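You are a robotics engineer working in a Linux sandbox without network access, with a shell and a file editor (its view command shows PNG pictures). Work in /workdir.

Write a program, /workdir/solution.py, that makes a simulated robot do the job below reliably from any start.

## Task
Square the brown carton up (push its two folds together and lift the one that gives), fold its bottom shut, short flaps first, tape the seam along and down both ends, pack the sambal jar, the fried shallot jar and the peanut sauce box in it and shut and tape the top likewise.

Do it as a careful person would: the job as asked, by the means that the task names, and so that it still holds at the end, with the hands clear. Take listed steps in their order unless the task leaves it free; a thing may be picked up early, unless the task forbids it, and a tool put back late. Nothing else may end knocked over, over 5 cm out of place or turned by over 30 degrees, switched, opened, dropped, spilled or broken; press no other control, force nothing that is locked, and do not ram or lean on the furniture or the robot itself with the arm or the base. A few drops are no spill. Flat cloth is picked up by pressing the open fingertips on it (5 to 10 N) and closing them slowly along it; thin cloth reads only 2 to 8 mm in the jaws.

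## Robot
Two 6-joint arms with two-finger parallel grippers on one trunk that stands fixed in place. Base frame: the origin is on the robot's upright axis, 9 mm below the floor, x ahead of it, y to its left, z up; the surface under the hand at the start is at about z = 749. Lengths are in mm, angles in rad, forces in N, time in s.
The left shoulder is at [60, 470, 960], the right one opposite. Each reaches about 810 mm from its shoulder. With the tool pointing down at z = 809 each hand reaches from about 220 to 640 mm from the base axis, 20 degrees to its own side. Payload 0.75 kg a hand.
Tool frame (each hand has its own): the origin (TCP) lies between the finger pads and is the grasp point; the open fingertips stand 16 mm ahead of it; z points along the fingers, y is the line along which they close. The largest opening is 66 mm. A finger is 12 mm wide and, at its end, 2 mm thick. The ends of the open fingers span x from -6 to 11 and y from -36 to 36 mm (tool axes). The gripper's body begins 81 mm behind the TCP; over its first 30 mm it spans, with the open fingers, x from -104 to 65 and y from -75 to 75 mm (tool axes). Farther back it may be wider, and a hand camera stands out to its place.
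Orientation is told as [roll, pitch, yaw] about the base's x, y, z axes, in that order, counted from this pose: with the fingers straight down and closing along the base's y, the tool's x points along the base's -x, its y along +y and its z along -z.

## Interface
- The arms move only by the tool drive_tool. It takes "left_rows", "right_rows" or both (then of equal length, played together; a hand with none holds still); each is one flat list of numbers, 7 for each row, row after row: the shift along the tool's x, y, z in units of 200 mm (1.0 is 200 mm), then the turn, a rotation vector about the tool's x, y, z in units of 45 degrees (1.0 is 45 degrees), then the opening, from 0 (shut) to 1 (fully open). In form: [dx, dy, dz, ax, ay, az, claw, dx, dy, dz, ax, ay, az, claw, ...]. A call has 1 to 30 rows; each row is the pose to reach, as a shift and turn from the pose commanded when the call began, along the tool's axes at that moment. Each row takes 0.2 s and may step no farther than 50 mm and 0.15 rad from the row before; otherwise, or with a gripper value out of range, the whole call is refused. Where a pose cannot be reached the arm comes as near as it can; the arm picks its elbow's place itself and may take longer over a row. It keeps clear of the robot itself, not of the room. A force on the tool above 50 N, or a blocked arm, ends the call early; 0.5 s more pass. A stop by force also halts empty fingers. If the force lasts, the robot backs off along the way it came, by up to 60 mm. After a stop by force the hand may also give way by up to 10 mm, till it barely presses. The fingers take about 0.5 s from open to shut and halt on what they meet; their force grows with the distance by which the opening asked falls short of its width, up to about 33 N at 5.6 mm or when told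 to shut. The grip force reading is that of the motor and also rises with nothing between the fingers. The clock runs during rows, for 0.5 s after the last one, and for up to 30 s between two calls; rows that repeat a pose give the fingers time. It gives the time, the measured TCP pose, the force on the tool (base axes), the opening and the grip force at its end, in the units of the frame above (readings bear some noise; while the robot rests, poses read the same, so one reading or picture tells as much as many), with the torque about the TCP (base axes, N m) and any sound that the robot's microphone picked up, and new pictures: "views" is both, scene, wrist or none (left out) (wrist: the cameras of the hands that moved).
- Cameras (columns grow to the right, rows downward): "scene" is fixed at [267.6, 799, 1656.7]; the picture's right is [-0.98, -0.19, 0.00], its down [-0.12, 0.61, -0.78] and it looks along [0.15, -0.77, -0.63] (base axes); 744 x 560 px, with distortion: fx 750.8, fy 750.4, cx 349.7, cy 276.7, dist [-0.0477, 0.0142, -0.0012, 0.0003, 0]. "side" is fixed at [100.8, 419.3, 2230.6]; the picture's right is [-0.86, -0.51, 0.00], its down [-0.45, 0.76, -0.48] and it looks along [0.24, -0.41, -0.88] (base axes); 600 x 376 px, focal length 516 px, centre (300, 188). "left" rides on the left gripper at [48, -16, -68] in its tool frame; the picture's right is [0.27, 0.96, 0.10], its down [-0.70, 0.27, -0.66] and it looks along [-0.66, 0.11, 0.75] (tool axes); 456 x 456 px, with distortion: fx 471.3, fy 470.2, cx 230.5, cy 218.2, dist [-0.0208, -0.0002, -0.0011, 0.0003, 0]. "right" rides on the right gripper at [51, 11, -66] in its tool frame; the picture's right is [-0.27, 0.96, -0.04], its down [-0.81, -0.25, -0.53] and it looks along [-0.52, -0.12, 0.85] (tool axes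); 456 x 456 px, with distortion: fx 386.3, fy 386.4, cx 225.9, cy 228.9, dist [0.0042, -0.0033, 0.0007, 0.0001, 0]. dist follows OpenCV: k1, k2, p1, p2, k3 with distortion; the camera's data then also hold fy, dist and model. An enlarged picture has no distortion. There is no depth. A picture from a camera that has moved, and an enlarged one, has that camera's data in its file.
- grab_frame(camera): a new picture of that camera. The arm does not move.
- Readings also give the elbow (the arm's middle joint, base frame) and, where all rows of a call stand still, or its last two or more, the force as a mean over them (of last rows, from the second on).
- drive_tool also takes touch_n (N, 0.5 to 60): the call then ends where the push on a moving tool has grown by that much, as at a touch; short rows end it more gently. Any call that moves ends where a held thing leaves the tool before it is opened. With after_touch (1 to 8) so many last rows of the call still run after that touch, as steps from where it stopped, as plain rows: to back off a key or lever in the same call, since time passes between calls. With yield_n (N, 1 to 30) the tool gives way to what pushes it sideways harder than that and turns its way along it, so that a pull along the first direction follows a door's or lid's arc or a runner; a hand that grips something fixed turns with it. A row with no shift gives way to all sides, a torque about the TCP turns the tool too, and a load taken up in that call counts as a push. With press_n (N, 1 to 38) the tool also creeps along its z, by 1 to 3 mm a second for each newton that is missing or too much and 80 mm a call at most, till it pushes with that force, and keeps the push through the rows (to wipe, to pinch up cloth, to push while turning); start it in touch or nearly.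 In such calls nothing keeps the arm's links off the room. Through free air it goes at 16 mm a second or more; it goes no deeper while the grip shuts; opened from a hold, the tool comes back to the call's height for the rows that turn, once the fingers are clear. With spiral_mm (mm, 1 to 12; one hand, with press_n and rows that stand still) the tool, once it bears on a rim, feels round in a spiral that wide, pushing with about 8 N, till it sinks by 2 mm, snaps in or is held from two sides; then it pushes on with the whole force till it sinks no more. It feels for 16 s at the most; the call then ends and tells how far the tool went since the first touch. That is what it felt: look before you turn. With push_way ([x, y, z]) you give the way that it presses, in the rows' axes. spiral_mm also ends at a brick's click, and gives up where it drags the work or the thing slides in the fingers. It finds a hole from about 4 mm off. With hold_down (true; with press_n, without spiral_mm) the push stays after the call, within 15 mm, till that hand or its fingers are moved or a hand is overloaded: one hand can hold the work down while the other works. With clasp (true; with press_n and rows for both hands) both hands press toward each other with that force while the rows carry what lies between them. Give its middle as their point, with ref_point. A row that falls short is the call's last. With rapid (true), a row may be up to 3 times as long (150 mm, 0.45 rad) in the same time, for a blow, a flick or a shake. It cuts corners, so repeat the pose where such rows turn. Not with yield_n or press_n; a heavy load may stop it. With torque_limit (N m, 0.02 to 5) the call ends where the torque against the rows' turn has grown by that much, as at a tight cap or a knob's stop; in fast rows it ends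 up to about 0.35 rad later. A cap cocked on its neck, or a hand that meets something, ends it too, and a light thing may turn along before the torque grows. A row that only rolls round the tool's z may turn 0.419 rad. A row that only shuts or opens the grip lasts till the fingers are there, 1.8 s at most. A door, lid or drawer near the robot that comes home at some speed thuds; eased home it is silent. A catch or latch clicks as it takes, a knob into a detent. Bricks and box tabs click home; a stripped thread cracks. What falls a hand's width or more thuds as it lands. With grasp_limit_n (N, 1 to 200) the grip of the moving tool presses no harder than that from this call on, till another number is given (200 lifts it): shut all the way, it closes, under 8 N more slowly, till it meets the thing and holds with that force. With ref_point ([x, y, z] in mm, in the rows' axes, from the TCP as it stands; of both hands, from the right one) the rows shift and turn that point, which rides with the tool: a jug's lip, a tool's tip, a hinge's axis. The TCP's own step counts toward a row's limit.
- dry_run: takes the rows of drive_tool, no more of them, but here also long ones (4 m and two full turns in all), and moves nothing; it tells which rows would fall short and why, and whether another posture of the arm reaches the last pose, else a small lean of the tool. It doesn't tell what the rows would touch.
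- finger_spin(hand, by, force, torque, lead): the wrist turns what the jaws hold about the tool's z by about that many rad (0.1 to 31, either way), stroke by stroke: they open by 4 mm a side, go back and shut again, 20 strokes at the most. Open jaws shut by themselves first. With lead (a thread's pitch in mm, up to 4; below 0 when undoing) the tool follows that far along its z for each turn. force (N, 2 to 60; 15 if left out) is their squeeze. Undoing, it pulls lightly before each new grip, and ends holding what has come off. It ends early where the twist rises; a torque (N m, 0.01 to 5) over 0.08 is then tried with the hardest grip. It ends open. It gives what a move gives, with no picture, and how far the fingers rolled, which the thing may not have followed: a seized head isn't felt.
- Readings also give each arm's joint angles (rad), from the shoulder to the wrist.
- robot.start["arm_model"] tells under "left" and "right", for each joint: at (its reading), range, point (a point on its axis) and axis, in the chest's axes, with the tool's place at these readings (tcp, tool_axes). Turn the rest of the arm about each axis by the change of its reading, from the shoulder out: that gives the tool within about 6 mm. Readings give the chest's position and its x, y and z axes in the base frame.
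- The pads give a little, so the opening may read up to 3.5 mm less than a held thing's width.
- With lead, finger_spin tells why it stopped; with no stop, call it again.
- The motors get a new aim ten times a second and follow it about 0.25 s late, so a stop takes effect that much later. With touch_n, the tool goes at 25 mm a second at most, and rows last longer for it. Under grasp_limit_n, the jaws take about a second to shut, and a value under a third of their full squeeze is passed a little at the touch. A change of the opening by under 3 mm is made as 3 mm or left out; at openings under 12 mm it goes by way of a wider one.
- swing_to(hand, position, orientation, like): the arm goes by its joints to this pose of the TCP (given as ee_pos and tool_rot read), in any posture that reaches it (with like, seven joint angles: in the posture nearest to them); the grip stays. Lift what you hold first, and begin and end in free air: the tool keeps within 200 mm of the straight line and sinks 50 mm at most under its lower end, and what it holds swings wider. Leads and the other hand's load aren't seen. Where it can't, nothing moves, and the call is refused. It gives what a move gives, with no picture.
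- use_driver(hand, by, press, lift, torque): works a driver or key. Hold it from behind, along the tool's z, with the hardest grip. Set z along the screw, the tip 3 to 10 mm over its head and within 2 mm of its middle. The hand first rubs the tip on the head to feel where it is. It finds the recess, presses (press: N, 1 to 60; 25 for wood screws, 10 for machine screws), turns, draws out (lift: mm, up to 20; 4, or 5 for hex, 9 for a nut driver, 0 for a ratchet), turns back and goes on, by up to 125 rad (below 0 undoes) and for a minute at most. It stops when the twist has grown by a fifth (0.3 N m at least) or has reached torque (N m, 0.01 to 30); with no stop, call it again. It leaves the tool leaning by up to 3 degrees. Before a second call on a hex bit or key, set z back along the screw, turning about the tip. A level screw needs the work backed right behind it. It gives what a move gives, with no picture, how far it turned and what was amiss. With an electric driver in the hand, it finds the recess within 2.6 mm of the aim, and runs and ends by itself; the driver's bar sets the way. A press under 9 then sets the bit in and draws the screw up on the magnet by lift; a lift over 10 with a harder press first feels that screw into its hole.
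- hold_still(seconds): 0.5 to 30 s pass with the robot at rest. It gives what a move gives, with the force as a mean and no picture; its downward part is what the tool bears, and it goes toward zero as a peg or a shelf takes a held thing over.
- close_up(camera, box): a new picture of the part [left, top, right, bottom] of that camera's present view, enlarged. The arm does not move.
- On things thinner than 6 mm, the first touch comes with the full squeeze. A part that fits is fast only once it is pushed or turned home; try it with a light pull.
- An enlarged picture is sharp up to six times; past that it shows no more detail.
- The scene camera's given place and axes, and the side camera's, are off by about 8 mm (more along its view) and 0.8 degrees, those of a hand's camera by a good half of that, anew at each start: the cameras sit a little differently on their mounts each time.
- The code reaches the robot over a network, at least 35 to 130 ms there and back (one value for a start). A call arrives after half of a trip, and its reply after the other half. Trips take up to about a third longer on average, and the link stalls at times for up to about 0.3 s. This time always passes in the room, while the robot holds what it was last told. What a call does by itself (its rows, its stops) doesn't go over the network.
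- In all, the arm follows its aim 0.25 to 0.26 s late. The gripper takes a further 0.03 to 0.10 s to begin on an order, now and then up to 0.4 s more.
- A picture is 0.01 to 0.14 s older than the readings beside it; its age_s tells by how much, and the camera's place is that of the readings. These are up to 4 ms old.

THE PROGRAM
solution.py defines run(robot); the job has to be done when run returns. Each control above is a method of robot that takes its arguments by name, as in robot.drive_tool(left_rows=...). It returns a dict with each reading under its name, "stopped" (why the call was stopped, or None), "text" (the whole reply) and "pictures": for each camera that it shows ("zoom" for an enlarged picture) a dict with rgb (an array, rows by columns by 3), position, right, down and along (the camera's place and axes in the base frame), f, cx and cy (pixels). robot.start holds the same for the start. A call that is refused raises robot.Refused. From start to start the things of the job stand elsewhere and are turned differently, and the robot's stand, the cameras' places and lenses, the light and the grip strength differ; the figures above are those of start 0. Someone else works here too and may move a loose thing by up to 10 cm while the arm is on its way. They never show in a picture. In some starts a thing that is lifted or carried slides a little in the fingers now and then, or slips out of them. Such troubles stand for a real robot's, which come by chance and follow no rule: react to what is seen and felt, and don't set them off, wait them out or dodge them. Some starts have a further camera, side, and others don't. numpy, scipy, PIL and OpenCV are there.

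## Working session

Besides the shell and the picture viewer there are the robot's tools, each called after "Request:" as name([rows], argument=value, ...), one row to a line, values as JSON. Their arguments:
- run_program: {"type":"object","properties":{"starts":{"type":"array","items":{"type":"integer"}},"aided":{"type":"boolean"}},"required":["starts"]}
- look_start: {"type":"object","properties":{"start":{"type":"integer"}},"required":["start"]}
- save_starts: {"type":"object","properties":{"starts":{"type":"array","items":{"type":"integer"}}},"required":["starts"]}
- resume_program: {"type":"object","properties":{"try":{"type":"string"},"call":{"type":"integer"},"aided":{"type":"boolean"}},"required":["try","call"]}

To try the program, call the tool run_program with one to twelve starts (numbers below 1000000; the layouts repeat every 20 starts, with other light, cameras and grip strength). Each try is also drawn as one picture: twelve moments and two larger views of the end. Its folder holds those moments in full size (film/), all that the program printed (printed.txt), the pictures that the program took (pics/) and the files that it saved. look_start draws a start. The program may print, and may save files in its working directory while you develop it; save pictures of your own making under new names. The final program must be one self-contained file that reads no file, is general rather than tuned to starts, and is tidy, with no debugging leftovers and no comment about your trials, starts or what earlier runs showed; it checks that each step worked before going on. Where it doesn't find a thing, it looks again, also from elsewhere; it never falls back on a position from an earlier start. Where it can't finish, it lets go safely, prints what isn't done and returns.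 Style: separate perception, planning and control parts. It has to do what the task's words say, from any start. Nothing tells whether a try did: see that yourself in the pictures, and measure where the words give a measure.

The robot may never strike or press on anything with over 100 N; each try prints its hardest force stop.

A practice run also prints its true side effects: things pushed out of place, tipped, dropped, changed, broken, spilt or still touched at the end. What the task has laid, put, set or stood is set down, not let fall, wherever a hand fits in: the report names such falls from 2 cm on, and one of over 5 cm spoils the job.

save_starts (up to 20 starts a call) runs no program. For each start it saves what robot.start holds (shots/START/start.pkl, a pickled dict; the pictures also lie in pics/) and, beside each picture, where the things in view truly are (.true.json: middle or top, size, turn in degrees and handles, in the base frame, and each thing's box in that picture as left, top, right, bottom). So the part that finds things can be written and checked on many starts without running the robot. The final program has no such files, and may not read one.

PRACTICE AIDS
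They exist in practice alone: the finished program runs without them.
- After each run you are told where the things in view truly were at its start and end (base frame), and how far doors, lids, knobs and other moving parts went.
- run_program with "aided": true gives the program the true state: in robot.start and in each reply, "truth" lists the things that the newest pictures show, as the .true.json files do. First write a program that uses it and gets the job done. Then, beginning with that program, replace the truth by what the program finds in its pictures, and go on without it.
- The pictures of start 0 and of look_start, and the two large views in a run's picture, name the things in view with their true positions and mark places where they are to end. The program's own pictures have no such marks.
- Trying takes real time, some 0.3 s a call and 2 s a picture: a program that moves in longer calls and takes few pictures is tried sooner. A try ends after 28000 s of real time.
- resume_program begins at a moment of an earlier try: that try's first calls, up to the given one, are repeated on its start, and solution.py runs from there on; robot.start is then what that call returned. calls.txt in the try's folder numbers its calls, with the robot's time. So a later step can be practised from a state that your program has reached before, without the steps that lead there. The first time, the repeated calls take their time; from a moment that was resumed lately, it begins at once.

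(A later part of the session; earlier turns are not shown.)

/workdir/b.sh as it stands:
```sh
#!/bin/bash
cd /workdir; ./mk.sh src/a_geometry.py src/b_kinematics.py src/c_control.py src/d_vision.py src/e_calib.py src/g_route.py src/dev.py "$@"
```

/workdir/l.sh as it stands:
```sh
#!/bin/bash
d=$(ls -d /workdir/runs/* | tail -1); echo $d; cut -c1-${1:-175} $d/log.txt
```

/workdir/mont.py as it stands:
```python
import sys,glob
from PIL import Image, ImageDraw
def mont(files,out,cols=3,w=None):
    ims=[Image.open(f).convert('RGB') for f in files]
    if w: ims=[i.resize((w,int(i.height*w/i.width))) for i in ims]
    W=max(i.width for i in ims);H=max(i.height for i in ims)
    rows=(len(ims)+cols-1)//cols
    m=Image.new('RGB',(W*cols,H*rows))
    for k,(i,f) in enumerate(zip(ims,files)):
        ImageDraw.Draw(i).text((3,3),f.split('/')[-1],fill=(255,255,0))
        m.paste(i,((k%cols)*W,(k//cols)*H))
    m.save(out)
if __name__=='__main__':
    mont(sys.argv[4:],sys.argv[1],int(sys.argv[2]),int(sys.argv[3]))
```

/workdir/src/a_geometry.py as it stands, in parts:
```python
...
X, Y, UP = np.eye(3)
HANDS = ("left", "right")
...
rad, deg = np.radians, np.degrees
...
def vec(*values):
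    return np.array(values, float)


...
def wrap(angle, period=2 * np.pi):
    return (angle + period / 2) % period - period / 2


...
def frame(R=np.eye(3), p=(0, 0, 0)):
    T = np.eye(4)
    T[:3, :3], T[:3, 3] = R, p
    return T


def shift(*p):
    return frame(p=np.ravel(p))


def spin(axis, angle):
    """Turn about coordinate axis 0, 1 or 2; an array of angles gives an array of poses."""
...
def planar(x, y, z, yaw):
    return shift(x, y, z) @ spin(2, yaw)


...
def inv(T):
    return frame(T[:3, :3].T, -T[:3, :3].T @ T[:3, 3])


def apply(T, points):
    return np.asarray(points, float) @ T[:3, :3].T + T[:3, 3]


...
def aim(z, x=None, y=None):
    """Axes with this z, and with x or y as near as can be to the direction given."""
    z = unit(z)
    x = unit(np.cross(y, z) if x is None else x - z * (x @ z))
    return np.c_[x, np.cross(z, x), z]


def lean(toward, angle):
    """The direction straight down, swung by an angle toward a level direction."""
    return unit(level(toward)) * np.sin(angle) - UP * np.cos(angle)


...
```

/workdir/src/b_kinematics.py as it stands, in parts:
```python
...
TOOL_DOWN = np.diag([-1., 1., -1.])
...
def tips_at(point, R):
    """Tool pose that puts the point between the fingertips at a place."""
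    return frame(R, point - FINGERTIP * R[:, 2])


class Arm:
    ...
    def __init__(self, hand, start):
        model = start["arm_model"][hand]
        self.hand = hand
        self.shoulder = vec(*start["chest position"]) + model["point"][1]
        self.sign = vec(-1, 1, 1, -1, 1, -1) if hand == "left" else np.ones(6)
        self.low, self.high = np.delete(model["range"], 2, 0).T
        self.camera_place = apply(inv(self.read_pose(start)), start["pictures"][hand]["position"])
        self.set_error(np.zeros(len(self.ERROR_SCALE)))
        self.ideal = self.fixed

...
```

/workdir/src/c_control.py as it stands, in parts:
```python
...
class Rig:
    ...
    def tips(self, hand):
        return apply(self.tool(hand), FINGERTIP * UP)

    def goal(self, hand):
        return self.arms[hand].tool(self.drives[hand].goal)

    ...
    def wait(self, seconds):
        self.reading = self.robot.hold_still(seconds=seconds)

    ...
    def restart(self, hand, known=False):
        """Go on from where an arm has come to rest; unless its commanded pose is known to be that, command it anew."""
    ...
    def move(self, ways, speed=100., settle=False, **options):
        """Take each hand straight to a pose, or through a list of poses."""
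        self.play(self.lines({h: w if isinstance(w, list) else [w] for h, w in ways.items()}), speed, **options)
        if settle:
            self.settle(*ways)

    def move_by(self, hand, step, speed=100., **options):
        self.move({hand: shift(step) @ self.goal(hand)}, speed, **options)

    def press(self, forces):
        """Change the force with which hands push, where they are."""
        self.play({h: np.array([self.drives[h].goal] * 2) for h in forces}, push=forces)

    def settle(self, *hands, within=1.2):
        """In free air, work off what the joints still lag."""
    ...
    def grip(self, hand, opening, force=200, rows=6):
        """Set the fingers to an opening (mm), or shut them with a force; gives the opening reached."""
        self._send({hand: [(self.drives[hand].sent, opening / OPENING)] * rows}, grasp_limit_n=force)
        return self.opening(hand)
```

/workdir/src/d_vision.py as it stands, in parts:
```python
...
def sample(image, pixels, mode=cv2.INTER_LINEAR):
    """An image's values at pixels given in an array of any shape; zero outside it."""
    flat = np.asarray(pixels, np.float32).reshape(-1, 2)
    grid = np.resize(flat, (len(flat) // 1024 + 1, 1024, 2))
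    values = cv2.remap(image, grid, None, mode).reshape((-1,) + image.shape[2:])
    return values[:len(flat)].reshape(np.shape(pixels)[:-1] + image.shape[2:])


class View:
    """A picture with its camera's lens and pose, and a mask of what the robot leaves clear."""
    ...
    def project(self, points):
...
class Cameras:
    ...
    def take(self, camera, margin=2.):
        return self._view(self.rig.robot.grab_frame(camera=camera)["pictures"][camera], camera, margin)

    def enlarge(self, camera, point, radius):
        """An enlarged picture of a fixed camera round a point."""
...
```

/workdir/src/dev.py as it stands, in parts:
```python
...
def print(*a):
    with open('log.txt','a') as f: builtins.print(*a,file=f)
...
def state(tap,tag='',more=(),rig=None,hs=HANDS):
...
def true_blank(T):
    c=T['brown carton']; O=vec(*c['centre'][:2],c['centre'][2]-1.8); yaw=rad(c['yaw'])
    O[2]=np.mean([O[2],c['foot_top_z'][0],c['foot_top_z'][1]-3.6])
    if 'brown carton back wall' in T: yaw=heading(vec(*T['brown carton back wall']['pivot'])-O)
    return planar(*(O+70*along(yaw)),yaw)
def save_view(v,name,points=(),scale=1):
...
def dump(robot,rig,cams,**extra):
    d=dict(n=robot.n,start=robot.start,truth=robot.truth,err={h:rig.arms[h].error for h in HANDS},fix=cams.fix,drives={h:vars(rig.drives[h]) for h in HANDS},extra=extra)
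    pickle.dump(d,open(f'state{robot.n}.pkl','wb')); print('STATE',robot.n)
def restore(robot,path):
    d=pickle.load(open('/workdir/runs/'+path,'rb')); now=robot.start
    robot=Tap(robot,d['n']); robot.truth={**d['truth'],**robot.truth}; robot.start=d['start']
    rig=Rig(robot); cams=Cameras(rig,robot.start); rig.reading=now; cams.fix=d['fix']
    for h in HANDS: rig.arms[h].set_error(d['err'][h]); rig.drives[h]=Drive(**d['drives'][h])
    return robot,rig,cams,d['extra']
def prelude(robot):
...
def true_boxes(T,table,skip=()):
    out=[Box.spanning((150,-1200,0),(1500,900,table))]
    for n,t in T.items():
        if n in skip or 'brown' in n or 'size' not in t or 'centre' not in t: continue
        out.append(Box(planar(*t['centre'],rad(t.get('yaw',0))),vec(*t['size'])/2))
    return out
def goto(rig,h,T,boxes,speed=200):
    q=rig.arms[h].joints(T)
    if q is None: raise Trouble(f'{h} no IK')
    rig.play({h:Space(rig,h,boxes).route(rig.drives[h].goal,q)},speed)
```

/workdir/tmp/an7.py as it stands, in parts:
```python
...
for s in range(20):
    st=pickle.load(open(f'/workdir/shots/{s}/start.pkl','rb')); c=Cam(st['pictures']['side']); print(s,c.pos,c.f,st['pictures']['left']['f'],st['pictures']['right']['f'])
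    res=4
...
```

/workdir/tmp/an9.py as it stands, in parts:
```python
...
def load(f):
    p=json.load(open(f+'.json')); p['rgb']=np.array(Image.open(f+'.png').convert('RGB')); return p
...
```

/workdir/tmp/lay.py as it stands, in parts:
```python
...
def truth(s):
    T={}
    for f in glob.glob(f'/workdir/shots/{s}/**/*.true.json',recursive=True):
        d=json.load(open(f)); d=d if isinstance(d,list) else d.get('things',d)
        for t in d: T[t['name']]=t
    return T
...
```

Request:
resume_program(try="013_start11", call=49, aided=true)

```text
start 11: the program ran to its end; ended at 149 s after 35 calls; force stops 0; side effects: the hand isn't clear of carton; picture: runs/014_start11/film.png
truly, at the start (base frame, mm): brown carton middle [401.0, -71.0, 749.0], turned -68.0 degrees; sambal jar middle [391.0, 219.0, 785.0], turned -80.0 degrees; brown carton inside top [362.0, -87.0, 821.0], turned -68.0 degrees; fried shallot jar middle [372.0, 146.0, 785.0], turned -81.0 degrees; peanut sauce box middle [507.0, 186.0, 768.0], turned 49.0 degrees; brown carton left bottom flap middle [316.0, -73.0, 756.0], turned to 0.0 degrees (shut 90.0, open 0.0); brown carton front bottom flap middle [324.0, -102.0, 749.0], turned to 0.0 degrees (shut 90.0, open 0.0); brown carton left top flap middle [464.0, -13.0, 756.0], turned to 0.0 degrees (shut 90.0, open 0.0); brown carton left wall middle [390.0, -43.0, 756.0], turned to 2.0 degrees (shut 90.0, open 0.0); brown carton back bottom flap middle [376.0, -232.0, 758.0], turned to 0.0 degrees (shut 90.0, open 0.0); brown carton front top flap middle [479.0, -40.0, 749.0], turned to 0.0 degrees (shut 90.0, open 0.0); brown carton back wall middle [453.0, -201.0, 758.0], turned to 178.0 degrees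 (shut 90.0, open 0.0); brown carton back top flap middle [531.0, -170.0, 758.0], turned to 0.0 degrees (shut 90.0, open 0.0)
truly, at the end (base frame, mm): brown carton middle [396.0, -65.0, 749.0], turned -68.0 degrees; sambal jar middle [391.0, 219.0, 785.0], turned -80.0 degrees; brown carton inside top [357.0, -81.0, 821.0], turned -68.0 degrees; fried shallot jar middle [372.0, 146.0, 785.0], turned -81.0 degrees; peanut sauce box middle [507.0, 186.0, 768.0], turned 49.0 degrees; brown carton left wall middle [385.0, -37.0, 756.0], turned to 2.0 degrees (shut 90.0, open 0.0); brown carton right wall middle [458.0, -223.0, 752.0], turned to 2.0 degrees (shut 90.0, open 0.0); brown carton back wall middle [447.0, -195.0, 758.0], turned to 178.0 degrees (shut 90.0, open 0.0); brown carton left top flap middle [459.0, -8.0, 756.0], turned to 0.0 degrees (shut 90.0, open 0.0); brown carton left bottom flap middle [310.0, -66.0, 756.0], turned to 0.0 degrees (shut 90.0, open 0.0); brown carton right top flap middle [533.0, -194.0, 752.0], turned to -0.0 degrees (shut 90.0, open 0.0); brown carton front top flap middle [474.0, -34.0, 749.0], turned to 0.0 degrees (shut 90.0, open 0.0); brown carton front bottom flap middle [318.0, -96.0, 749.0], turned to 0.0 degrees (shut 90.0, open 0.0); brown carton back top flap middle [525.0, -164.0, 758.0], turned to 0.0 degrees (shut 90.0, open 0.0); brown carton back bottom flap middle [369.0, -226.0, 758.0], turned to 0.0 degrees (shut 90.0, open 0.0); red tape gun middle [522.0, -502.0, 777.0], turned -2.0 degrees
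truly, parts that move: brown carton left bottom flap turns from 90 (shut) to 0 (open) degrees: 0 at the start, 0 to 0 on the way, 0 at the end; brown carton front bottom flap turns from 90 (shut) to 0 (open) degrees: 0 at the start, 0 to 0 on the way, 0 at the end; brown carton left top flap turns from 90 (shut) to 0 (open) degrees: 0 at the start, 0 to 0 on the way, 0 at the end; brown carton left wall turns from 90 (shut) to 0 (open) degrees: 2 at the start, 2 to 4.8 on the way, 2 at the end; brown carton back bottom flap turns from 90 (shut) to 0 (open) degrees: 0 at the start, 0 to 0 on the way, 0 at the end; brown carton front top flap turns from 90 (shut) to 0 (open) degrees: 0 at the start, 0 to 0 on the way, 0 at the end; brown carton back wall turns from 90 (shut) to 0 (open) degrees: 178 at the start, 175.2 to 178 on the way, 178 at the end; brown carton back top flap turns from 90 (shut) to 0 (open) degrees: 0 at the start, 0 to 0 on the way, 0 at the end
```

```bash
cd /workdir && ./l.sh; d=$(ls -d runs/* | tail -1); python3 mont.py tmp/m.png 3 500 $d/r7.5.png $d/l7.5.png $d/a.png
```

```text
/workdir/runs/014_start11
tips [-102.9   -0.6   -0.3] [243.    1.1   3.1]
-1.8166178456120434
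[54] at 2.5 7.5: carton [400, -64, 749] yaw -68 tilt 0 bw=178 lw=2 rw=2 |l e[-0.7  0.3  0.5] F[-5, 7, 4] o66.0|r e[-0.5 -0.   0.1] F[7, 1, -6] o66.0
[55] 5 2.2: carton [399, -64, 750] yaw -68 tilt 0 bw=178 lw=2 rw=2 |l e[-0.4 -0.4  1.2] F[-8, 12, 8] o66.0|r e[-1.3  1.6  0.2] F[7, -5, -6] o66.0
[56] 9 3.4: carton [399, -64, 749] yaw -69 tilt 0 bw=177 lw=3 rw=3 |l e[-0.5 -0.6  1.1] F[-11, 19, 7] o66.0|r e[-1.8  1.6  0.3] F[12, -10, -6] o66.0
[57] 12 4.5: carton [399, -64, 749] yaw -69 tilt 0 bw=176 lw=4 rw=4 |l e[-0.7 -0.8  1.2] F[-10, 20, 8] o66.0|r e[-2.4  1.4  2. ] F[16, -14, -6] o66.0
[58] 15 4.8: carton [398, -65, 749] yaw -69 tilt 0 bw=175 lw=5 rw=5 |l e[-1.1 -2.1  1.4] F[-8, 19, 10] o66.0|r e[-2.9  0.8  1.4] F[13, -19, -4] o66.0
[64] at 3.5 9: carton [399, -65, 749] yaw -68 tilt 0 bw=178 lw=2 rw=2 |l e[-0.3  0.6  0.6] F[-6, 8, 4] o66.0|r e[ 0.  -1.   0.5] F[11, 1, -7] o66.0
[65] 5 2.0: carton [397, -64, 750] yaw -69 tilt 0 bw=178 lw=2 rw=2 |l e[-1.  -0.4  0.5] F[-8, 14, 5] o66.0|r e[-1.9  1.3  0.5] F[7, -5, -5] o66.0
[66] 9 3.0: carton [397, -64, 749] yaw -69 tilt 0 bw=177 lw=3 rw=3 |l e[-1.2 -0.8  0.2] F[-7, 15, 7] o66.0|r e[-3.6  0.9 -0.6] F[11, -11, -6] o66.0
[67] 12 3.9: carton [397, -65, 749] yaw -69 tilt 0 bw=176 lw=4 rw=4 |l e[-1.3 -1.2  0.2] F[-8, 17, 8] o66.0|r e[-3.2  0.9  0.4] F[11, -14, -6] o66.0
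[68] 15 4.5: carton [397, -65, 749] yaw -69 tilt 0 bw=175 lw=4 rw=5 |l e[-1.4 -2.2  0.5] F[-7, 18, 8] o66.0|r e[-3.4  0.1  0.7] F[7, -19, -3] o66.0
[74] at 1.5 6: carton [397, -65, 749] yaw -68 tilt 0 bw=178 lw=2 rw=2 |l e[-0.6  0.2  0.4] F[-6, 8, 4] o66.0|r e[-0.4 -0.1 -0.1] F[11, 1, -6] o66.0
[75] 5 2.0: carton [396, -64, 749] yaw -69 tilt 0 bw=178 lw=2 rw=2 |l e[-1.5 -0.4  0.5] F[-4, 8, 5] o66.0|r e[-2.   1.3  0.4] F[10, -7, -6] o66.0
[76] 9 2.8: carton [396, -64, 749] yaw -69 tilt 0 bw=177 lw=3 rw=3 |l e[-1.4 -0.8  0.2] F[-8, 15, 9] o66.0|r e[-2.8  0.9  0.5] F[13, -10, -5] o66.0
[77] 12 3.0: carton [396, -64, 749] yaw -69 tilt 0 bw=177 lw=3 rw=3 |l e[-1.3 -1.2 -0.1] F[-8, 19, 7] o66.0|r e[-3.1  1.1  0.1] F[13, -13, -6] o66.0
[78] 15 3.2: carton [395, -65, 749] yaw -69 tilt 0 bw=177 lw=3 rw=3 |l e[-1.9 -2.5  0.1] F[-8, 18, 9] o66.0|r e[-3.8 -0.2 -1.1] F[7, -19, -5] o66.0
STATE 83
```

View /workdir/tmp/m.png

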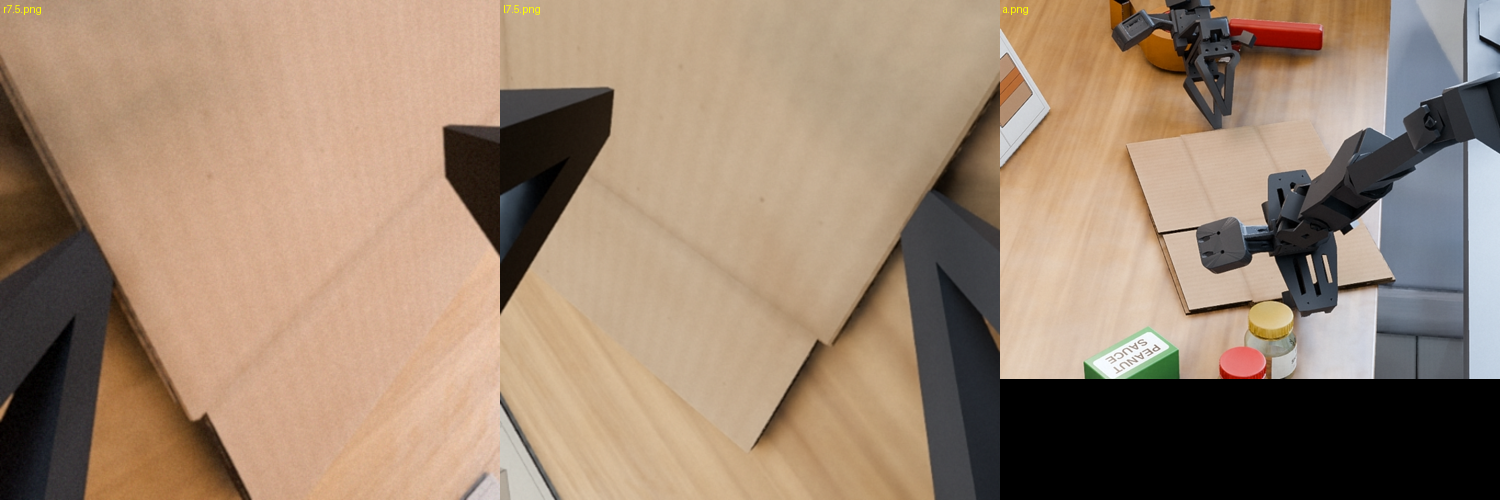

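```bash
cd /workdir
cat > tmp/top.py <<'E'
import sys,pickle; sys.path.insert(0,'/workdir')
exec(''.join(open(f'/workdir/src/{n}.py').read() for n in('a_geometry','b_kinematics','c_control','d_vision')))
ims=[]
for s in map(int,sys.argv[1:]):
    st=pickle.load(open(f'/workdir/shots/{s}/start.pkl','rb')); v=View(st['pictures']['side'],'side')
    xs=np.arange(950,100,-4.); ys=np.arange(700,-850,-4.); P=np.stack(np.broadcast_arrays(xs[:,None],ys[None],742.),-1)
    im=sample(v.rgb,v.project(P))[...,::-1].copy()
    for x in(200,400,600,800):
        for y in range(-800,601,200): cv2.circle(im,(int((700-y)/4),int((950-x)/4)),2 if y else 3,(255,255,0),-1)
    cv2.putText(im,str(s),(5,18),0,.6,(0,255,255),2); ims.append(im)
while len(ims)%4: ims.append(0*ims[0])
cv2.imwrite('/workdir/tmp/m.png',np.vstack([np.hstack(ims[i:i+4]) for i in range(0,len(ims),4)]))
E
python3 tmp/top.py $(seq 0 19)
```

```text
(no output)
```

View /workdir/tmp/m.png

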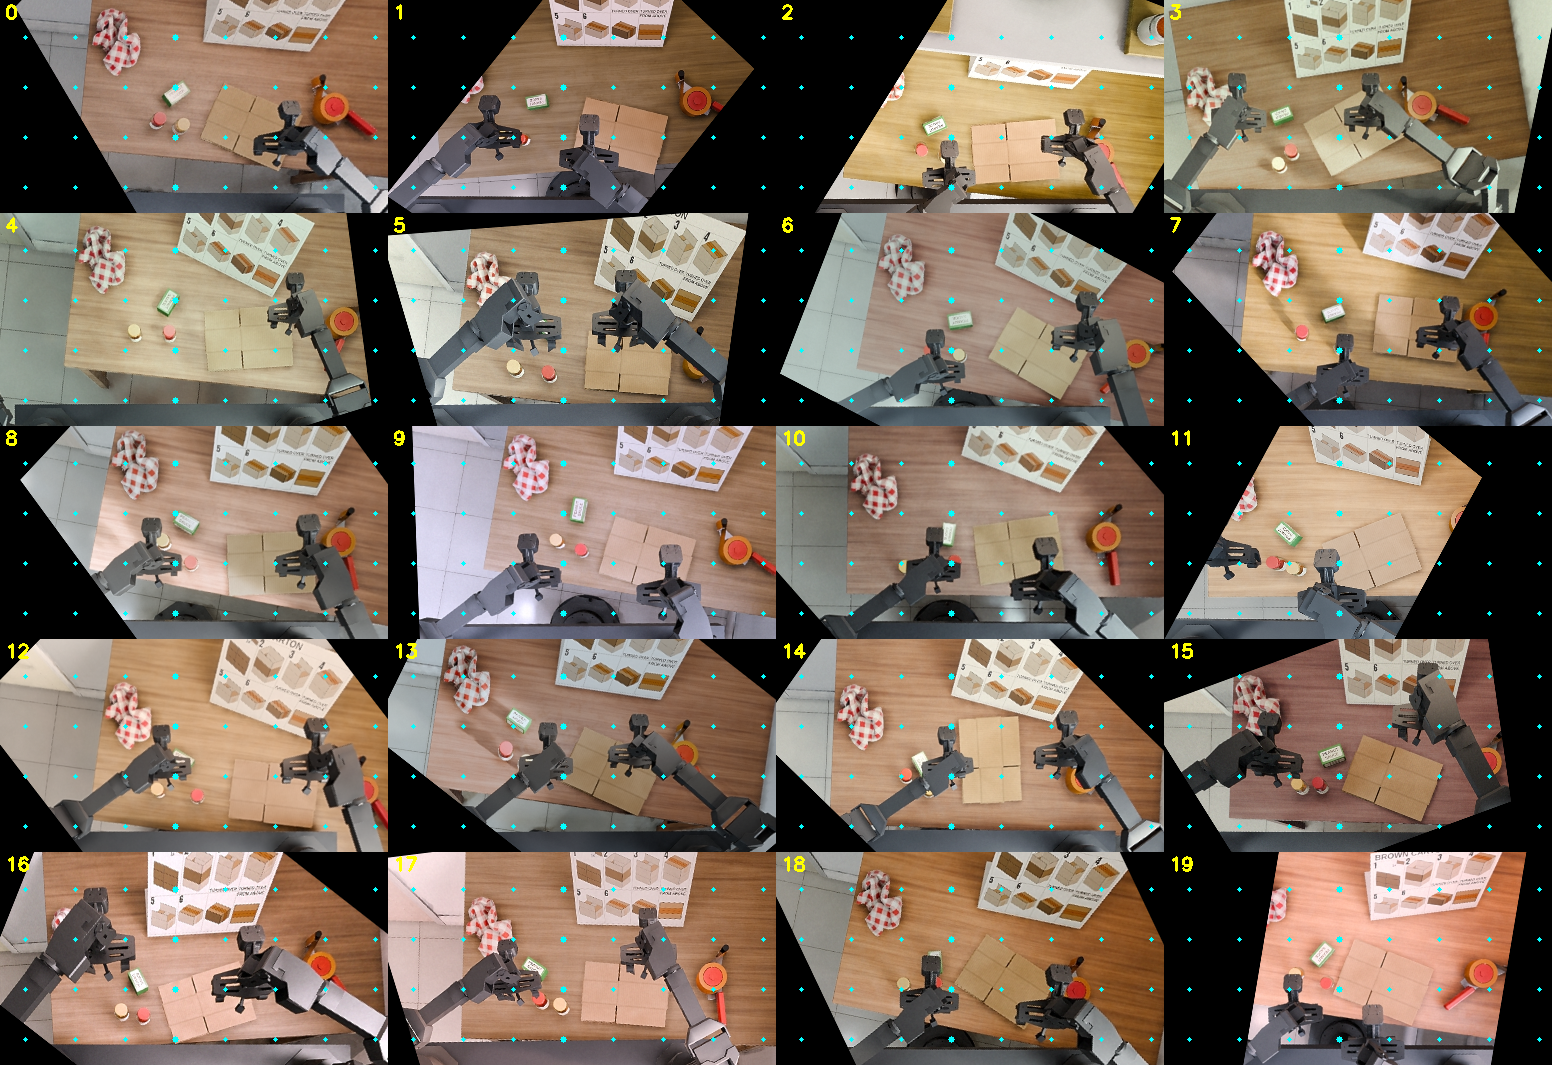

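```bash
cd /workdir && cat > exp/lib1.py <<'E'
GOODS=('fried shallot jar','sambal jar','peanut sauce box')
def down(yaw): return spin(2,yaw)[:3,:3]@TOOL_DOWN
def true_move(robot,rig,name,to,table,h='left',toyaw=0.):
    t=robot.truth[name]; top=t['foot_top_z'][1]; yaw=wrap(rad(t['yaw']),np.pi) if 'box' in name else 0.
    boxes=true_boxes(robot.truth,table); G=tips_at(vec(*t['centre'][:2],top-(22 if 'box' in name else 14)),down(yaw))
    goto(rig,h,shift(0,0,60)@G,boxes); rig.settle(h); rig.move({h:G},60); rig.grip(h,0,15); state(robot,'grip',(name,),rig,[h])
    P=frame(down(toyaw),(*to,G[2,3]+1))
    rig.move({h:[shift(0,0,110)@G,shift(0,0,110)@P,shift(0,0,15)@P]},150); rig.move({h:P},40); rig.grip(h,66); rig.move_by(h,90*UP); state(robot,'set',(name,))
def drag(robot,rig,goal,table,h='right',at=vec(0,0,0),f=8):
    B=true_blank(robot.truth); rel=tips_at(at+10*UP,aim(-UP,y=-X))
    boxes=true_boxes(robot.truth,table); goto(rig,h,shift(0,0,40)@B@rel,boxes); rig.settle(h); rig.move({h:B@rel},40); rig.press({h:-f*UP}); state(robot,'pressed',rig=rig,hs=[h])
    rig.move({h:goal@rel},60); state(robot,'dragged',rig=rig,hs=[h]); rig.press({h:0*UP}); rig.move_by(h,60*UP); state(robot,'off')
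E
cat > exp/e8.py <<'E'
def run(robot):
    robot,rig,cams,x=restore(robot,'010_start11/state40.pkl'); table=x['blank'][2,3]
    for n,to in zip(GOODS,((310,420),(385,420),(470,400))): true_move(robot,rig,n,to,table)
    drag(robot,rig,planar(420,-70,table,rad(-90)),table,at=vec(40,0,0)); dump(robot,rig,cams,**x)
    B=true_blank(robot.truth); u,v=B[:3,0],B[:3,1]; boxes=true_boxes(robot.truth,table)
    P=lambda a,b,c: apply(B,(a-70,b,c))
    RR=aim(lean(-u,rad(45)),x=-v); RL=aim(lean(u,rad(24)),x=-u)
    S=lambda a,z: tips_at(P(a,0,z)+33*RR[:,1]*np.sign(RR[2,1]),RR)
    goto(rig,'left',tips_at(P(-112,0,40),RL),boxes); goto(rig,'right',S(250,40),boxes); rig.settle(*HANDS)
    rig.move({'left':tips_at(P(-109,0,2.5),RL),'right':S(250,7.5)},40); rig.press({'left':-10*UP}); state(robot,'down',rig=rig)
    rig.move({'right':S(234,7.5)},30); state(robot,'touch',rig=rig)
    a0=apply(inv(B),rig.tips('right')-33*RR[:,1]*np.sign(RR[2,1]))[0]+70-140; print(a0)
    A=lambda t: S(a0+140*np.cos(rad(t)),2.6+140*np.sin(rad(t)))
    for t,f in ((3,10),(5,14),(8,14),(12,11),(18,7),(26,4),(40,2),(60,2),(80,2),(90,2)):
        rig.move({'right':A(t)},40,push={'right':-f*u}); state(robot,f'{t},{f}',rig=rig)
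        if t in(26,60,90): save_view(cams.enlarge('scene',P(70,0,60),220),f'a{t}')
    dump(robot,rig,cams,**x,a0=a0,B=B)
    rig.wait(3)
    for t in (80,70,60,50,40):
        rig.move({'right':A(t)},40,push={'right':0*u}); state(robot,f'back {t}',rig=rig,hs=['right'])
E
./b.sh exp/lib1.py exp/e8.py
```

```text
(no output)
```

Request:
resume_program(try="010_start11", call=40, aided=true)

```text
start 11: the program ran to its end; ended at 202 s after 57 calls; force stops 0; side effects: carton right is still touched; carton back is still touched; carton left is still touched; picture: runs/015_start11/film.png
truly, at the start (base frame, mm): brown carton middle [401.0, -71.0, 749.0], turned -68.0 degrees; sambal jar middle [391.0, 219.0, 785.0], turned -80.0 degrees; brown carton inside top [362.0, -87.0, 821.0], turned -68.0 degrees; fried shallot jar middle [372.0, 146.0, 785.0], turned -81.0 degrees; peanut sauce box middle [507.0, 186.0, 768.0], turned 49.0 degrees; brown carton left bottom flap middle [316.0, -73.0, 756.0], turned to 0.0 degrees (shut 90.0, open 0.0); brown carton front bottom flap middle [324.0, -102.0, 749.0], turned to 0.0 degrees (shut 90.0, open 0.0); brown carton left top flap middle [464.0, -13.0, 756.0], turned to 0.0 degrees (shut 90.0, open 0.0); brown carton left wall middle [390.0, -43.0, 756.0], turned to 2.0 degrees (shut 90.0, open 0.0); brown carton back bottom flap middle [376.0, -232.0, 758.0], turned to 0.0 degrees (shut 90.0, open 0.0); brown carton front top flap middle [479.0, -40.0, 749.0], turned to 0.0 degrees (shut 90.0, open 0.0); brown carton back wall middle [453.0, -201.0, 758.0], turned to 178.0 degrees (shut 90.0, open 0.0); brown carton back top flap middle [531.0, -170.0, 758.0], turned to 0.0 degrees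 (shut 90.0, open 0.0)
truly, at the end (base frame, mm): brown carton middle [415.0, 4.0, 749.0], turned -81.0 degrees; sambal jar middle [386.0, 420.0, 785.0], turned -80.0 degrees; brown carton inside top [373.0, -3.0, 821.0], turned -81.0 degrees; fried shallot jar middle [310.0, 422.0, 785.0], turned -81.0 degrees; peanut sauce box middle [470.0, 403.0, 768.0], turned 0.0 degrees; brown carton left wall middle [408.0, 50.0, 797.0], turned to 38.7 degrees (shut 90.0, open 0.0); brown carton right wall middle [438.0, -151.0, 794.0], turned to 38.7 degrees (shut 90.0, open 0.0); brown carton back wall middle [431.0, -104.0, 841.0], turned to 141.3 degrees (shut 90.0, open 0.0); brown carton left bottom flap middle [329.0, 38.0, 797.0], turned to 0.0 degrees (shut 90.0, open 0.0); brown carton left top flap middle [487.0, 61.0, 797.0], turned to 0.0 degrees (shut 90.0, open 0.0); brown carton right bottom flap middle [359.0, -162.0, 794.0], turned to -0.0 degrees (shut 90.0, open 0.0); brown carton right top flap middle [517.0, -139.0, 794.0], turned to -0.0 degrees (shut 90.0, open 0.0); brown carton back bottom flap middle [348.0, -117.0, 841.0], turned to 0.0 degrees (shut 90.0, open 0.0); brown carton back top flap middle [514.0, -92.0, 841.0], turned to 0.0 degrees (shut 90.0, open 0.0); brown carton front bottom flap middle [332.0, -9.0, 750.0], turned to 0.5 degrees (shut 90.0, open 0.0); brown carton front top flap middle [498.0, 16.0, 749.0], turned to 0.0 degrees (shut 90.0, open 0.0)
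truly, parts that move: brown carton left bottom flap turns from 90 (shut) to 0 (open) degrees: 0 at the start, 0 to 0 on the way, 0 at the end; brown carton front bottom flap turns from 90 (shut) to 0 (open) degrees: 0 at the start, 0 to 0.5 on the way, 0.5 at the end; brown carton left top flap turns from 90 (shut) to 0 (open) degrees: 0 at the start, 0 to 0 on the way, 0 at the end; brown carton left wall turns from 90 (shut) to 0 (open) degrees: 2 at the start, 2 to 83.6 on the way, 38.7 at the end; brown carton back bottom flap turns from 90 (shut) to 0 (open) degrees: 0 at the start, 0 to 0 on the way, 0 at the end; brown carton front top flap turns from 90 (shut) to 0 (open) degrees: 0 at the start, 0 to 0 on the way, 0 at the end; brown carton back wall turns from 90 (shut) to 0 (open) degrees: 178 at the start, 96.4 to 178 on the way, 141.3 at the end; brown carton back top flap turns from 90 (shut) to 0 (open) degrees: 0 at the start, 0 to 0 on the way, 0 at the end
```

```bash
cd /workdir && ./l.sh; d=$(ls -d runs/* | tail -1); python3 mont.py tmp/m.png 3 500 $d/a26.png $d/a60.png $d/a90.png
```

```text
/workdir/runs/015_start11
[44] grip: carton [401, -71, 749] yaw -68 tilt 0 jar [372, 148, 785] yaw -81 tilt 0 bw=178 lw=2 |l e[ 1.   0.5 -0.4] F[0, -1, 5] o43.6
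[48] set: carton [401, -71, 749] yaw -68 tilt 0 jar [310, 422, 785] yaw -81 tilt 0 bw=178* lw=2* 
[51] grip: carton [401, -71, 749] yaw -68 tilt 0 jar [391, 220, 785] yaw -80 tilt 0 bw=178 lw=2 |l e[-0.7 -0.1 -0.6] F[3, -1, 2] o43.6
[55] set: carton [401, -71, 749] yaw -68 tilt 0 jar [386, 420, 785] yaw -80 tilt 0 bw=178* lw=2* 
[62] grip: carton [401, -71, 749] yaw -68 tilt 0 box [507, 187, 768] yaw 49 tilt 0 bw=178 lw=2 |l e[-0.6  0.5 -1.5] F[-2, 1, 3] o48.8
[66] set: carton [401, -71, 749] yaw -68 tilt 0 box [470, 403, 768] yaw 0 tilt 0 bw=178* lw=2* 
[70] pressed: carton [402, -71, 749] yaw -68 tilt 0 bw=178 lw=2 |r e[0.2 0.6 2.6] F[-1, -4, 14] o65.6
[71] dragged: carton [417, -9, 749] yaw -81 tilt 0 bw=178 lw=2 |r e[ 8.4 -7.4  2.8] F[-6, -11, 11] o65.2
[73] off: carton [413, -3, 749] yaw -81 tilt 0 bw=178 lw=2 
STATE 73
[77] down: carton [413, -3, 749] yaw -81 tilt 0 bw=178 lw=2 |l e[0.5 0.1 0.8] F[-3, 6, 14] o65.6|r e[ 1.  -0.9  0.3] F[-8, -2, 5] o66.0
[78] touch: carton [412, 3, 749] yaw -81 tilt 0 bw=178 lw=2 |l e[0.5 0.1 0.8] F[-3, 6, 13] o65.6|r e[ 1.9 -0.6 -0.3] F[-9, -3, 4] o66.0
94.8326957159309
[79] 3,10: carton [411, 5, 750] yaw -82 tilt 0 bw=177 lw=3 |l e[0.6 0.2 0.8] F[-4, 5, 14] o65.8|r e[-2.8  2.8  0.1] F[0, -12, -7] o66.0
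[80] 5,14: carton [412, 5, 750] yaw -81 tilt 0 bw=175 lw=5 |l e[0.6 0.2 0.8] F[-4, 6, 14] o65.8|r e[-1.7  3.3  0.8] F[12, -14, -6] o66.0
[81] 8,14: carton [411, 5, 750] yaw -82 tilt 0 bw=172 lw=8 |l e[0.6 0.2 0.8] F[-4, 6, 14] o65.8|r e[-2.7  3.2  1.3] F[10, -15, -4] o66.0
[82] 12,11: carton [411, 5, 750] yaw -82 tilt 0 bw=168 lw=12 |l e[0.6 0.2 0.8] F[-4, 6, 13] o65.8|r e[-3.5  2.6  0.6] F[6, -11, -6] o66.0
[83] 18,7: carton [411, 5, 753] yaw -82 tilt 2 bw=167 lw=13 |l e[0.6 0.2 0.8] F[-4, 6, 13] o65.8|r e[-2.2  0.6 -0.6] F[1, -9, -7] o66.0
[84] 26,4: carton [412, 5, 759] yaw -81 tilt 5 bw=167 lw=13 |l e[0.6 0.2 0.8] F[-3, 5, 12] o65.8|r e[ 0.7 -3.8 -0.5] F[3, -7, -6] o66.0
[86] 40,2: carton [414, 6, 768] yaw -80 tilt 10 bw=168 lw=12 |l e[0.6 0.2 0.8] F[-4, 5, 12] o65.8|r e[  9.4 -15.8  -0.7] F[-2, -11, -4] o66.0
[87] 60,2: carton [413, 3, 750] yaw -81 tilt 1 bw=120 lw=60 |l e[0.6 0.1 0.8] F[-4, 5, 13] o65.8|r e[ 0.  -0.6  1.2] F[0, -3, -4] o66.0
[89] 80,2: carton [414, 2, 750] yaw -81 tilt 1 fbf=0 bw=102 lw=78 |l e[0.6 0.2 0.8] F[-3, 6, 12] o65.8|r e[ 3.7 -4.8  0.8] F[-8, -13, 3] o66.0
[90] 90,2: carton [417, 2, 749] yaw -80 tilt 0 fbf=0 bw=96 lw=84 |l e[2.1 0.8 0.5] F[-4, 6, 13] o65.6|r e[ 11.  -15.3   0.8] F[-10, -18, 6] o66.0
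STATE 91
[93] back 80: carton [416, 2, 749] yaw -81 tilt 0 fbf=0 bw=101 lw=79 rw=79 |r e[ 2.5 -1.9  2.1] F[10, 5, -2] o66.0
[94] back 70: carton [416, 2, 749] yaw -81 tilt 0 fbf=0 bw=111 lw=69 rw=69 |r e[ 2.8 -2.   0.9] F[11, 5, -2] o66.0
[95] back 60: carton [415, 3, 749] yaw -81 tilt 0 fbf=0 bw=121 lw=59 rw=59 |r e[ 1.7 -2.8 -0.1] F[10, 4, -3] o66.0
[96] back 50: carton [415, 3, 749] yaw -81 tilt 0 fbf=0 bw=131 lw=49 rw=49 |r e[ 1.1 -1.3 -0.2] F[1, 0, 4] o66.0
[97] back 40: carton [415, 4, 749] yaw -81 tilt 0 fbf=0 bw=141 lw=39 rw=39 |r e[ 0.5 -0.9 -1.5] F[3, 1, 2] o66.0
```

View /workdir/tmp/m.png

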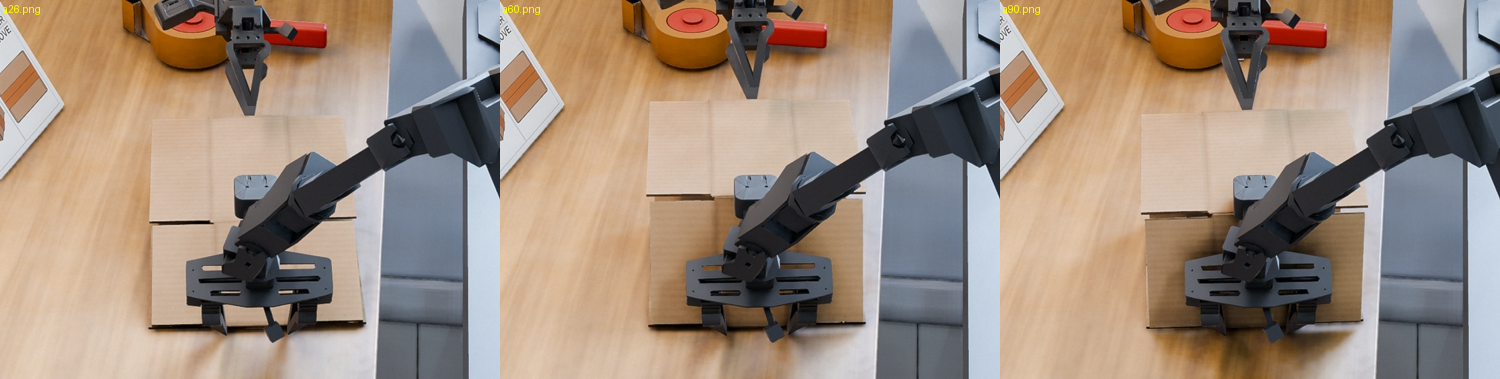

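```bash
cd /workdir && cat > exp/e9.py <<'E'
def run(robot):
    robot,rig,cams,x=restore(robot,'015_start11/state91.pkl'); table=x['blank'][2,3]; B=x['B']; a0=x['a0']
    u,v=B[:3,0],B[:3,1]; boxes=true_boxes(robot.truth,table); cams.take('side')
    P=lambda a,b,c: apply(B,(a-70,b,c))
    RR=aim(lean(-u,rad(45)),x=-v); ang=lambda: 180-robot.truth['brown carton back wall']['now']
    S=lambda a,z: tips_at(P(a,0,z)+33*RR[:,1]*np.sign(RR[2,1]),RR)
    A=lambda t: S(a0+140*np.cos(rad(t)),2.6+140*np.sin(rad(t)))
    for t in (70,50,35,25,15,8):
        rig.move({'right':A(t)},60,push={'right':0*u}); state(robot,f'back {t}',rig=rig,hs=['right'])
        if ang()>t+6: break
    rig.move_by('right',20*u); rig.wait(5); state(robot,'rest')
    if ang()<20: return
    W=lambda t,r: S(a0+r*np.cos(rad(t))+4*np.sin(rad(t)),3.6+r*np.sin(rad(t))-4*np.cos(rad(t)))
    rig.move({'right':[W(t,125) for t in np.linspace(ang()-4,76,6)]},50); state(robot,'again',rig=rig,hs=['right'])
    dump(robot,rig,cams,**x)
    RR=aim(lean(-u,rad(45)),x=-v)
    def C(t):   # upper finger on the back wall, lower on the right wall
        z=7.2+140*np.sin(rad(t))-46.7; r=(z-3.6)/np.sin(rad(t)); return S(a0+(r*np.cos(rad(t)) if t<90 else 140*np.cos(rad(t)))+4,z)
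    rig.move({'right':C(76)},40); rig.move({'right':C(80)},40,push={'right':-5*UP-2*u}); state(robot,'cradle',rig=rig,hs=['right'])
    rig.press({'left':0*u}); rig.move_by('left',-130*u+100*UP); state(robot,'left off',rig=rig,hs=['right'])
    for top in (100,115,130,145):
        rig.move({'right':[C(t) for t in np.linspace(85,top,6)]},50,push={'right':-6*UP-1*u}); state(robot,f'over {top}',rig=rig,hs=['right'])
        rig.move({'right':[C(t) for t in np.linspace(top,90,6)]},50,push={'right':-4*UP}); state(robot,f'  90',rig=rig,hs=['right']); dump(robot,rig,cams,**x)
    rig.move({'right':shift(15*u+25*UP)@C(90)},50,push={'right':0*UP}); state(robot,'released')
    rig.wait(5); state(robot,'5'); rig.wait(30); state(robot,'35')
    save_view(cams.enlarge('scene',P(70,0,60),220),f'a')
E
./b.sh exp/lib1.py exp/e9.py
```

```text
(no output)
```

Request:
resume_program(try="015_start11", call=91, aided=true)

```text
start 11: the program ran to its end; ended at 277 s after 24 calls; force stops 0; side effects: none; picture: runs/016_start11/film.png
truly, at the start (base frame, mm): brown carton middle [401.0, -71.0, 749.0], turned -68.0 degrees; sambal jar middle [391.0, 219.0, 785.0], turned -80.0 degrees; brown carton inside top [362.0, -87.0, 821.0], turned -68.0 degrees; fried shallot jar middle [372.0, 146.0, 785.0], turned -81.0 degrees; peanut sauce box middle [507.0, 186.0, 768.0], turned 49.0 degrees; brown carton left bottom flap middle [316.0, -73.0, 756.0], turned to 0.0 degrees (shut 90.0, open 0.0); brown carton front bottom flap middle [324.0, -102.0, 749.0], turned to 0.0 degrees (shut 90.0, open 0.0); brown carton left top flap middle [464.0, -13.0, 756.0], turned to 0.0 degrees (shut 90.0, open 0.0); brown carton left wall middle [390.0, -43.0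, 756.0], turned to 2.0 degrees (shut 90.0, open 0.0); brown carton back bottom flap middle [376.0, -232.0, 758.0], turned to 0.0 degrees (shut 90.0, open 0.0); brown carton front top flap middle [479.0, -40.0, 749.0], turned to 0.0 degrees (shut 90.0, open 0.0); brown carton back wall middle [453.0, -201.0, 758.0], turned to 178.0 degrees (shut 90.0, open 0.0); brown carton back top flap middle [531.0, -170.0, 758.0], turned to 0.0 degrees (shut 90.0, open 0.0)
truly, at the end (base frame, mm): brown carton middle [376.0, 215.0, 749.0], turned -82.0 degrees; sambal jar middle [386.0, 420.0, 785.0], turned -80.0 degrees; brown carton inside top [334.0, 209.0, 821.0], turned -82.0 degrees; fried shallot jar middle [310.0, 422.0, 785.0], turned -81.0 degrees; peanut sauce box middle [470.0, 403.0, 768.0], turned 0.0 degrees; brown carton left wall middle [371.0, 252.0, 783.0], turned to 24.9 degrees (shut 90.0, open 0.0); brown carton left top flap middle [450.0, 262.0, 783.0], turned to 0.0 degrees (shut 90.0, open 0.0); brown carton left bottom flap middle [291.0, 241.0, 783.0], turned to 0.0 degrees (shut 90.0, open 0.0); brown carton front top flap middle [459.0, 226.0, 749.0], turned to 0.1 degrees (shut 90.0, open 0.0); brown carton front bottom flap middle [292.0, 204.0, 750.0], turned to 0.6 degrees (shut 90.0, open 0.0); brown carton back wall middle [392.0, 89.0, 812.0], turned to 155.1 degrees (shut 90.0, open 0.0); brown carton back top flap middle [475.0, 100.0, 812.0], turned to 0.0 degrees (shut 90.0, open 0.0); brown carton back bottom flap middle [309.0, 78.0, 812.0], turned to 0.0 degrees (shut 90.0, open 0.0); brown carton right wall middle [397.0, 52.0, 779.0], turned to 24.9 degrees (shut 90.0, open 0.0); brown carton right top flap middle [476.0, 62.0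, 779.0], turned to -0.0 degrees (shut 90.0, open 0.0); brown carton right bottom flap middle [318.0, 41.0, 779.0], turned to -0.0 degrees (shut 90.0, open 0.0)
truly, parts that move: brown carton left bottom flap turns from 90 (shut) to 0 (open) degrees: 0 at the start, 0 to 0 on the way, 0 at the end; brown carton front bottom flap turns from 90 (shut) to 0 (open) degrees: 0 at the start, 0 to 0.6 on the way, 0.6 at the end; brown carton left top flap turns from 90 (shut) to 0 (open) degrees: 0 at the start, 0 to 0 on the way, 0 at the end; brown carton left wall turns from 90 (shut) to 0 (open) degrees: 2 at the start, 2 to 83.6 on the way, 24.9 at the end; brown carton back bottom flap turns from 90 (shut) to 0 (open) degrees: 0 at the start, 0 to 0 on the way, 0 at the end; brown carton front top flap turns from 90 (shut) to 0 (open) degrees: 0 at the start, 0 to 0.1 on the way, 0.1 at the end; brown carton back wall turns from 90 (shut) to 0 (open) degrees: 178 at the start, 96.5 to 178 on the way, 155.1 at the end; brown carton back top flap turns from 90 (shut) to 0 (open) degrees: 0 at the start, 0 to 0 on the way, 0 at the end
```

```bash
cd /workdir && ./l.sh
```

```text
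/workdir/runs/016_start11
[93] back 70: carton [415, 2, 749] yaw -81 tilt 0 fbf=0 bw=111 lw=69 rw=69 |r e[ 2.9 -2.7  1.1] F[11, 5, -3] o66.0
[94] back 50: carton [414, 3, 749] yaw -81 tilt 0 fbf=0 bw=131 lw=49 rw=49 |r e[ 0.6 -1.6 -0. ] F[2, 2, 3] o66.0
[95] back 35: carton [414, 3, 749] yaw -81 tilt 0 fbf=0 bw=145 lw=35 rw=35 |r e[ 0.2 -0.4 -0.7] F[2, 2, 4] o66.0
[96] back 25: carton [414, 3, 749] yaw -81 tilt 0 fbf=0 bw=148 lw=32 rw=32 |r e[ 0.6 -0.6 -0.4] F[2, 1, 3] o66.0
[98] rest: carton [414, 3, 749] yaw -81 tilt 0 fbf=0 bw=148 lw=32 rw=32 
[99] again: carton [416, 2, 750] yaw -81 tilt 0 fbf=0 bw=106 lw=74 rw=74 |r e[ 2.3 -4.5 -1.6] F[-10, -8, 1] o66.0
STATE 99
[101] cradle: carton [415, 2, 750] yaw -81 tilt 0 fbf=1 bw=105 lw=75 rw=75 |r e[ 5.4 -8.1 -2.8] F[-7, -11, 6] o66.0
[103] left off: carton [401, 48, 757] yaw -82 tilt 4 fbf=1 bw=133 lw=47 rw=47 |r e[-6.6  2.9 -5.8] F[-6, -4, 2] o66.0
[104] over 100: carton [395, 85, 756] yaw -82 tilt 4 fbf=1 bw=133 lw=47 rw=47 |r e[-5.4 -1.3 -8.9] F[-8, -7, 2] o66.0
[105]   90: carton [396, 85, 751] yaw -81 tilt 1 fbf=1 bw=135 lw=45 rw=45 |r e[-1.1 -2.6 -6.1] F[10, 8, -4] o66.0
STATE 105
[106] over 115: carton [387, 147, 749] yaw -82 tilt 0 fbf=1 bw=139 lw=41 rw=41 |r e[-6.4 -2.1 -9.7] F[-9, -8, 2] o66.0
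[107]   90: carton [387, 146, 749] yaw -82 tilt 0 fbf=1 bw=145 lw=35 rw=35 |r e[-1.  -2.2 -5.8] F[10, 8, -3] o66.0
STATE 107
[108] over 130: carton [376, 214, 755] yaw -82 tilt 4 fbf=1 bw=155 lw=25 rw=25 |r e[-5.6 -2.  -9.4] F[-8, -10, 4] o66.0
[109]   90: carton [376, 215, 749] yaw -82 tilt 0 fbf=1 bw=155 lw=25 rw=25 |r e[-1.4 -1.1 -4.9] F[10, 7, -4] o66.0
STATE 109
[110] over 145: carton [376, 215, 749] yaw -82 tilt 0 fbf=1 bw=155 lw=25 rw=25 |r e[-6.5 -1.7 -9.6] F[-9, -10, 3] o66.0
[111]   90: carton [376, 215, 749] yaw -82 tilt 0 fbf=1 bw=155 lw=25 rw=25 |r e[-0.1 -2.7 -4.7] F[10, 7, -4] o66.0
STATE 111
[112] released: carton [376, 215, 749] yaw -82 tilt 0 fbf=1 bw=155 lw=25 rw=25 
[113] 5: carton [376, 215, 749] yaw -82 tilt 0 fbf=1 bw=155 lw=25 rw=25 
[114] 35: carton [376, 215, 749] yaw -82 tilt 0 fbf=1 bw=155 lw=25 rw=25 
```

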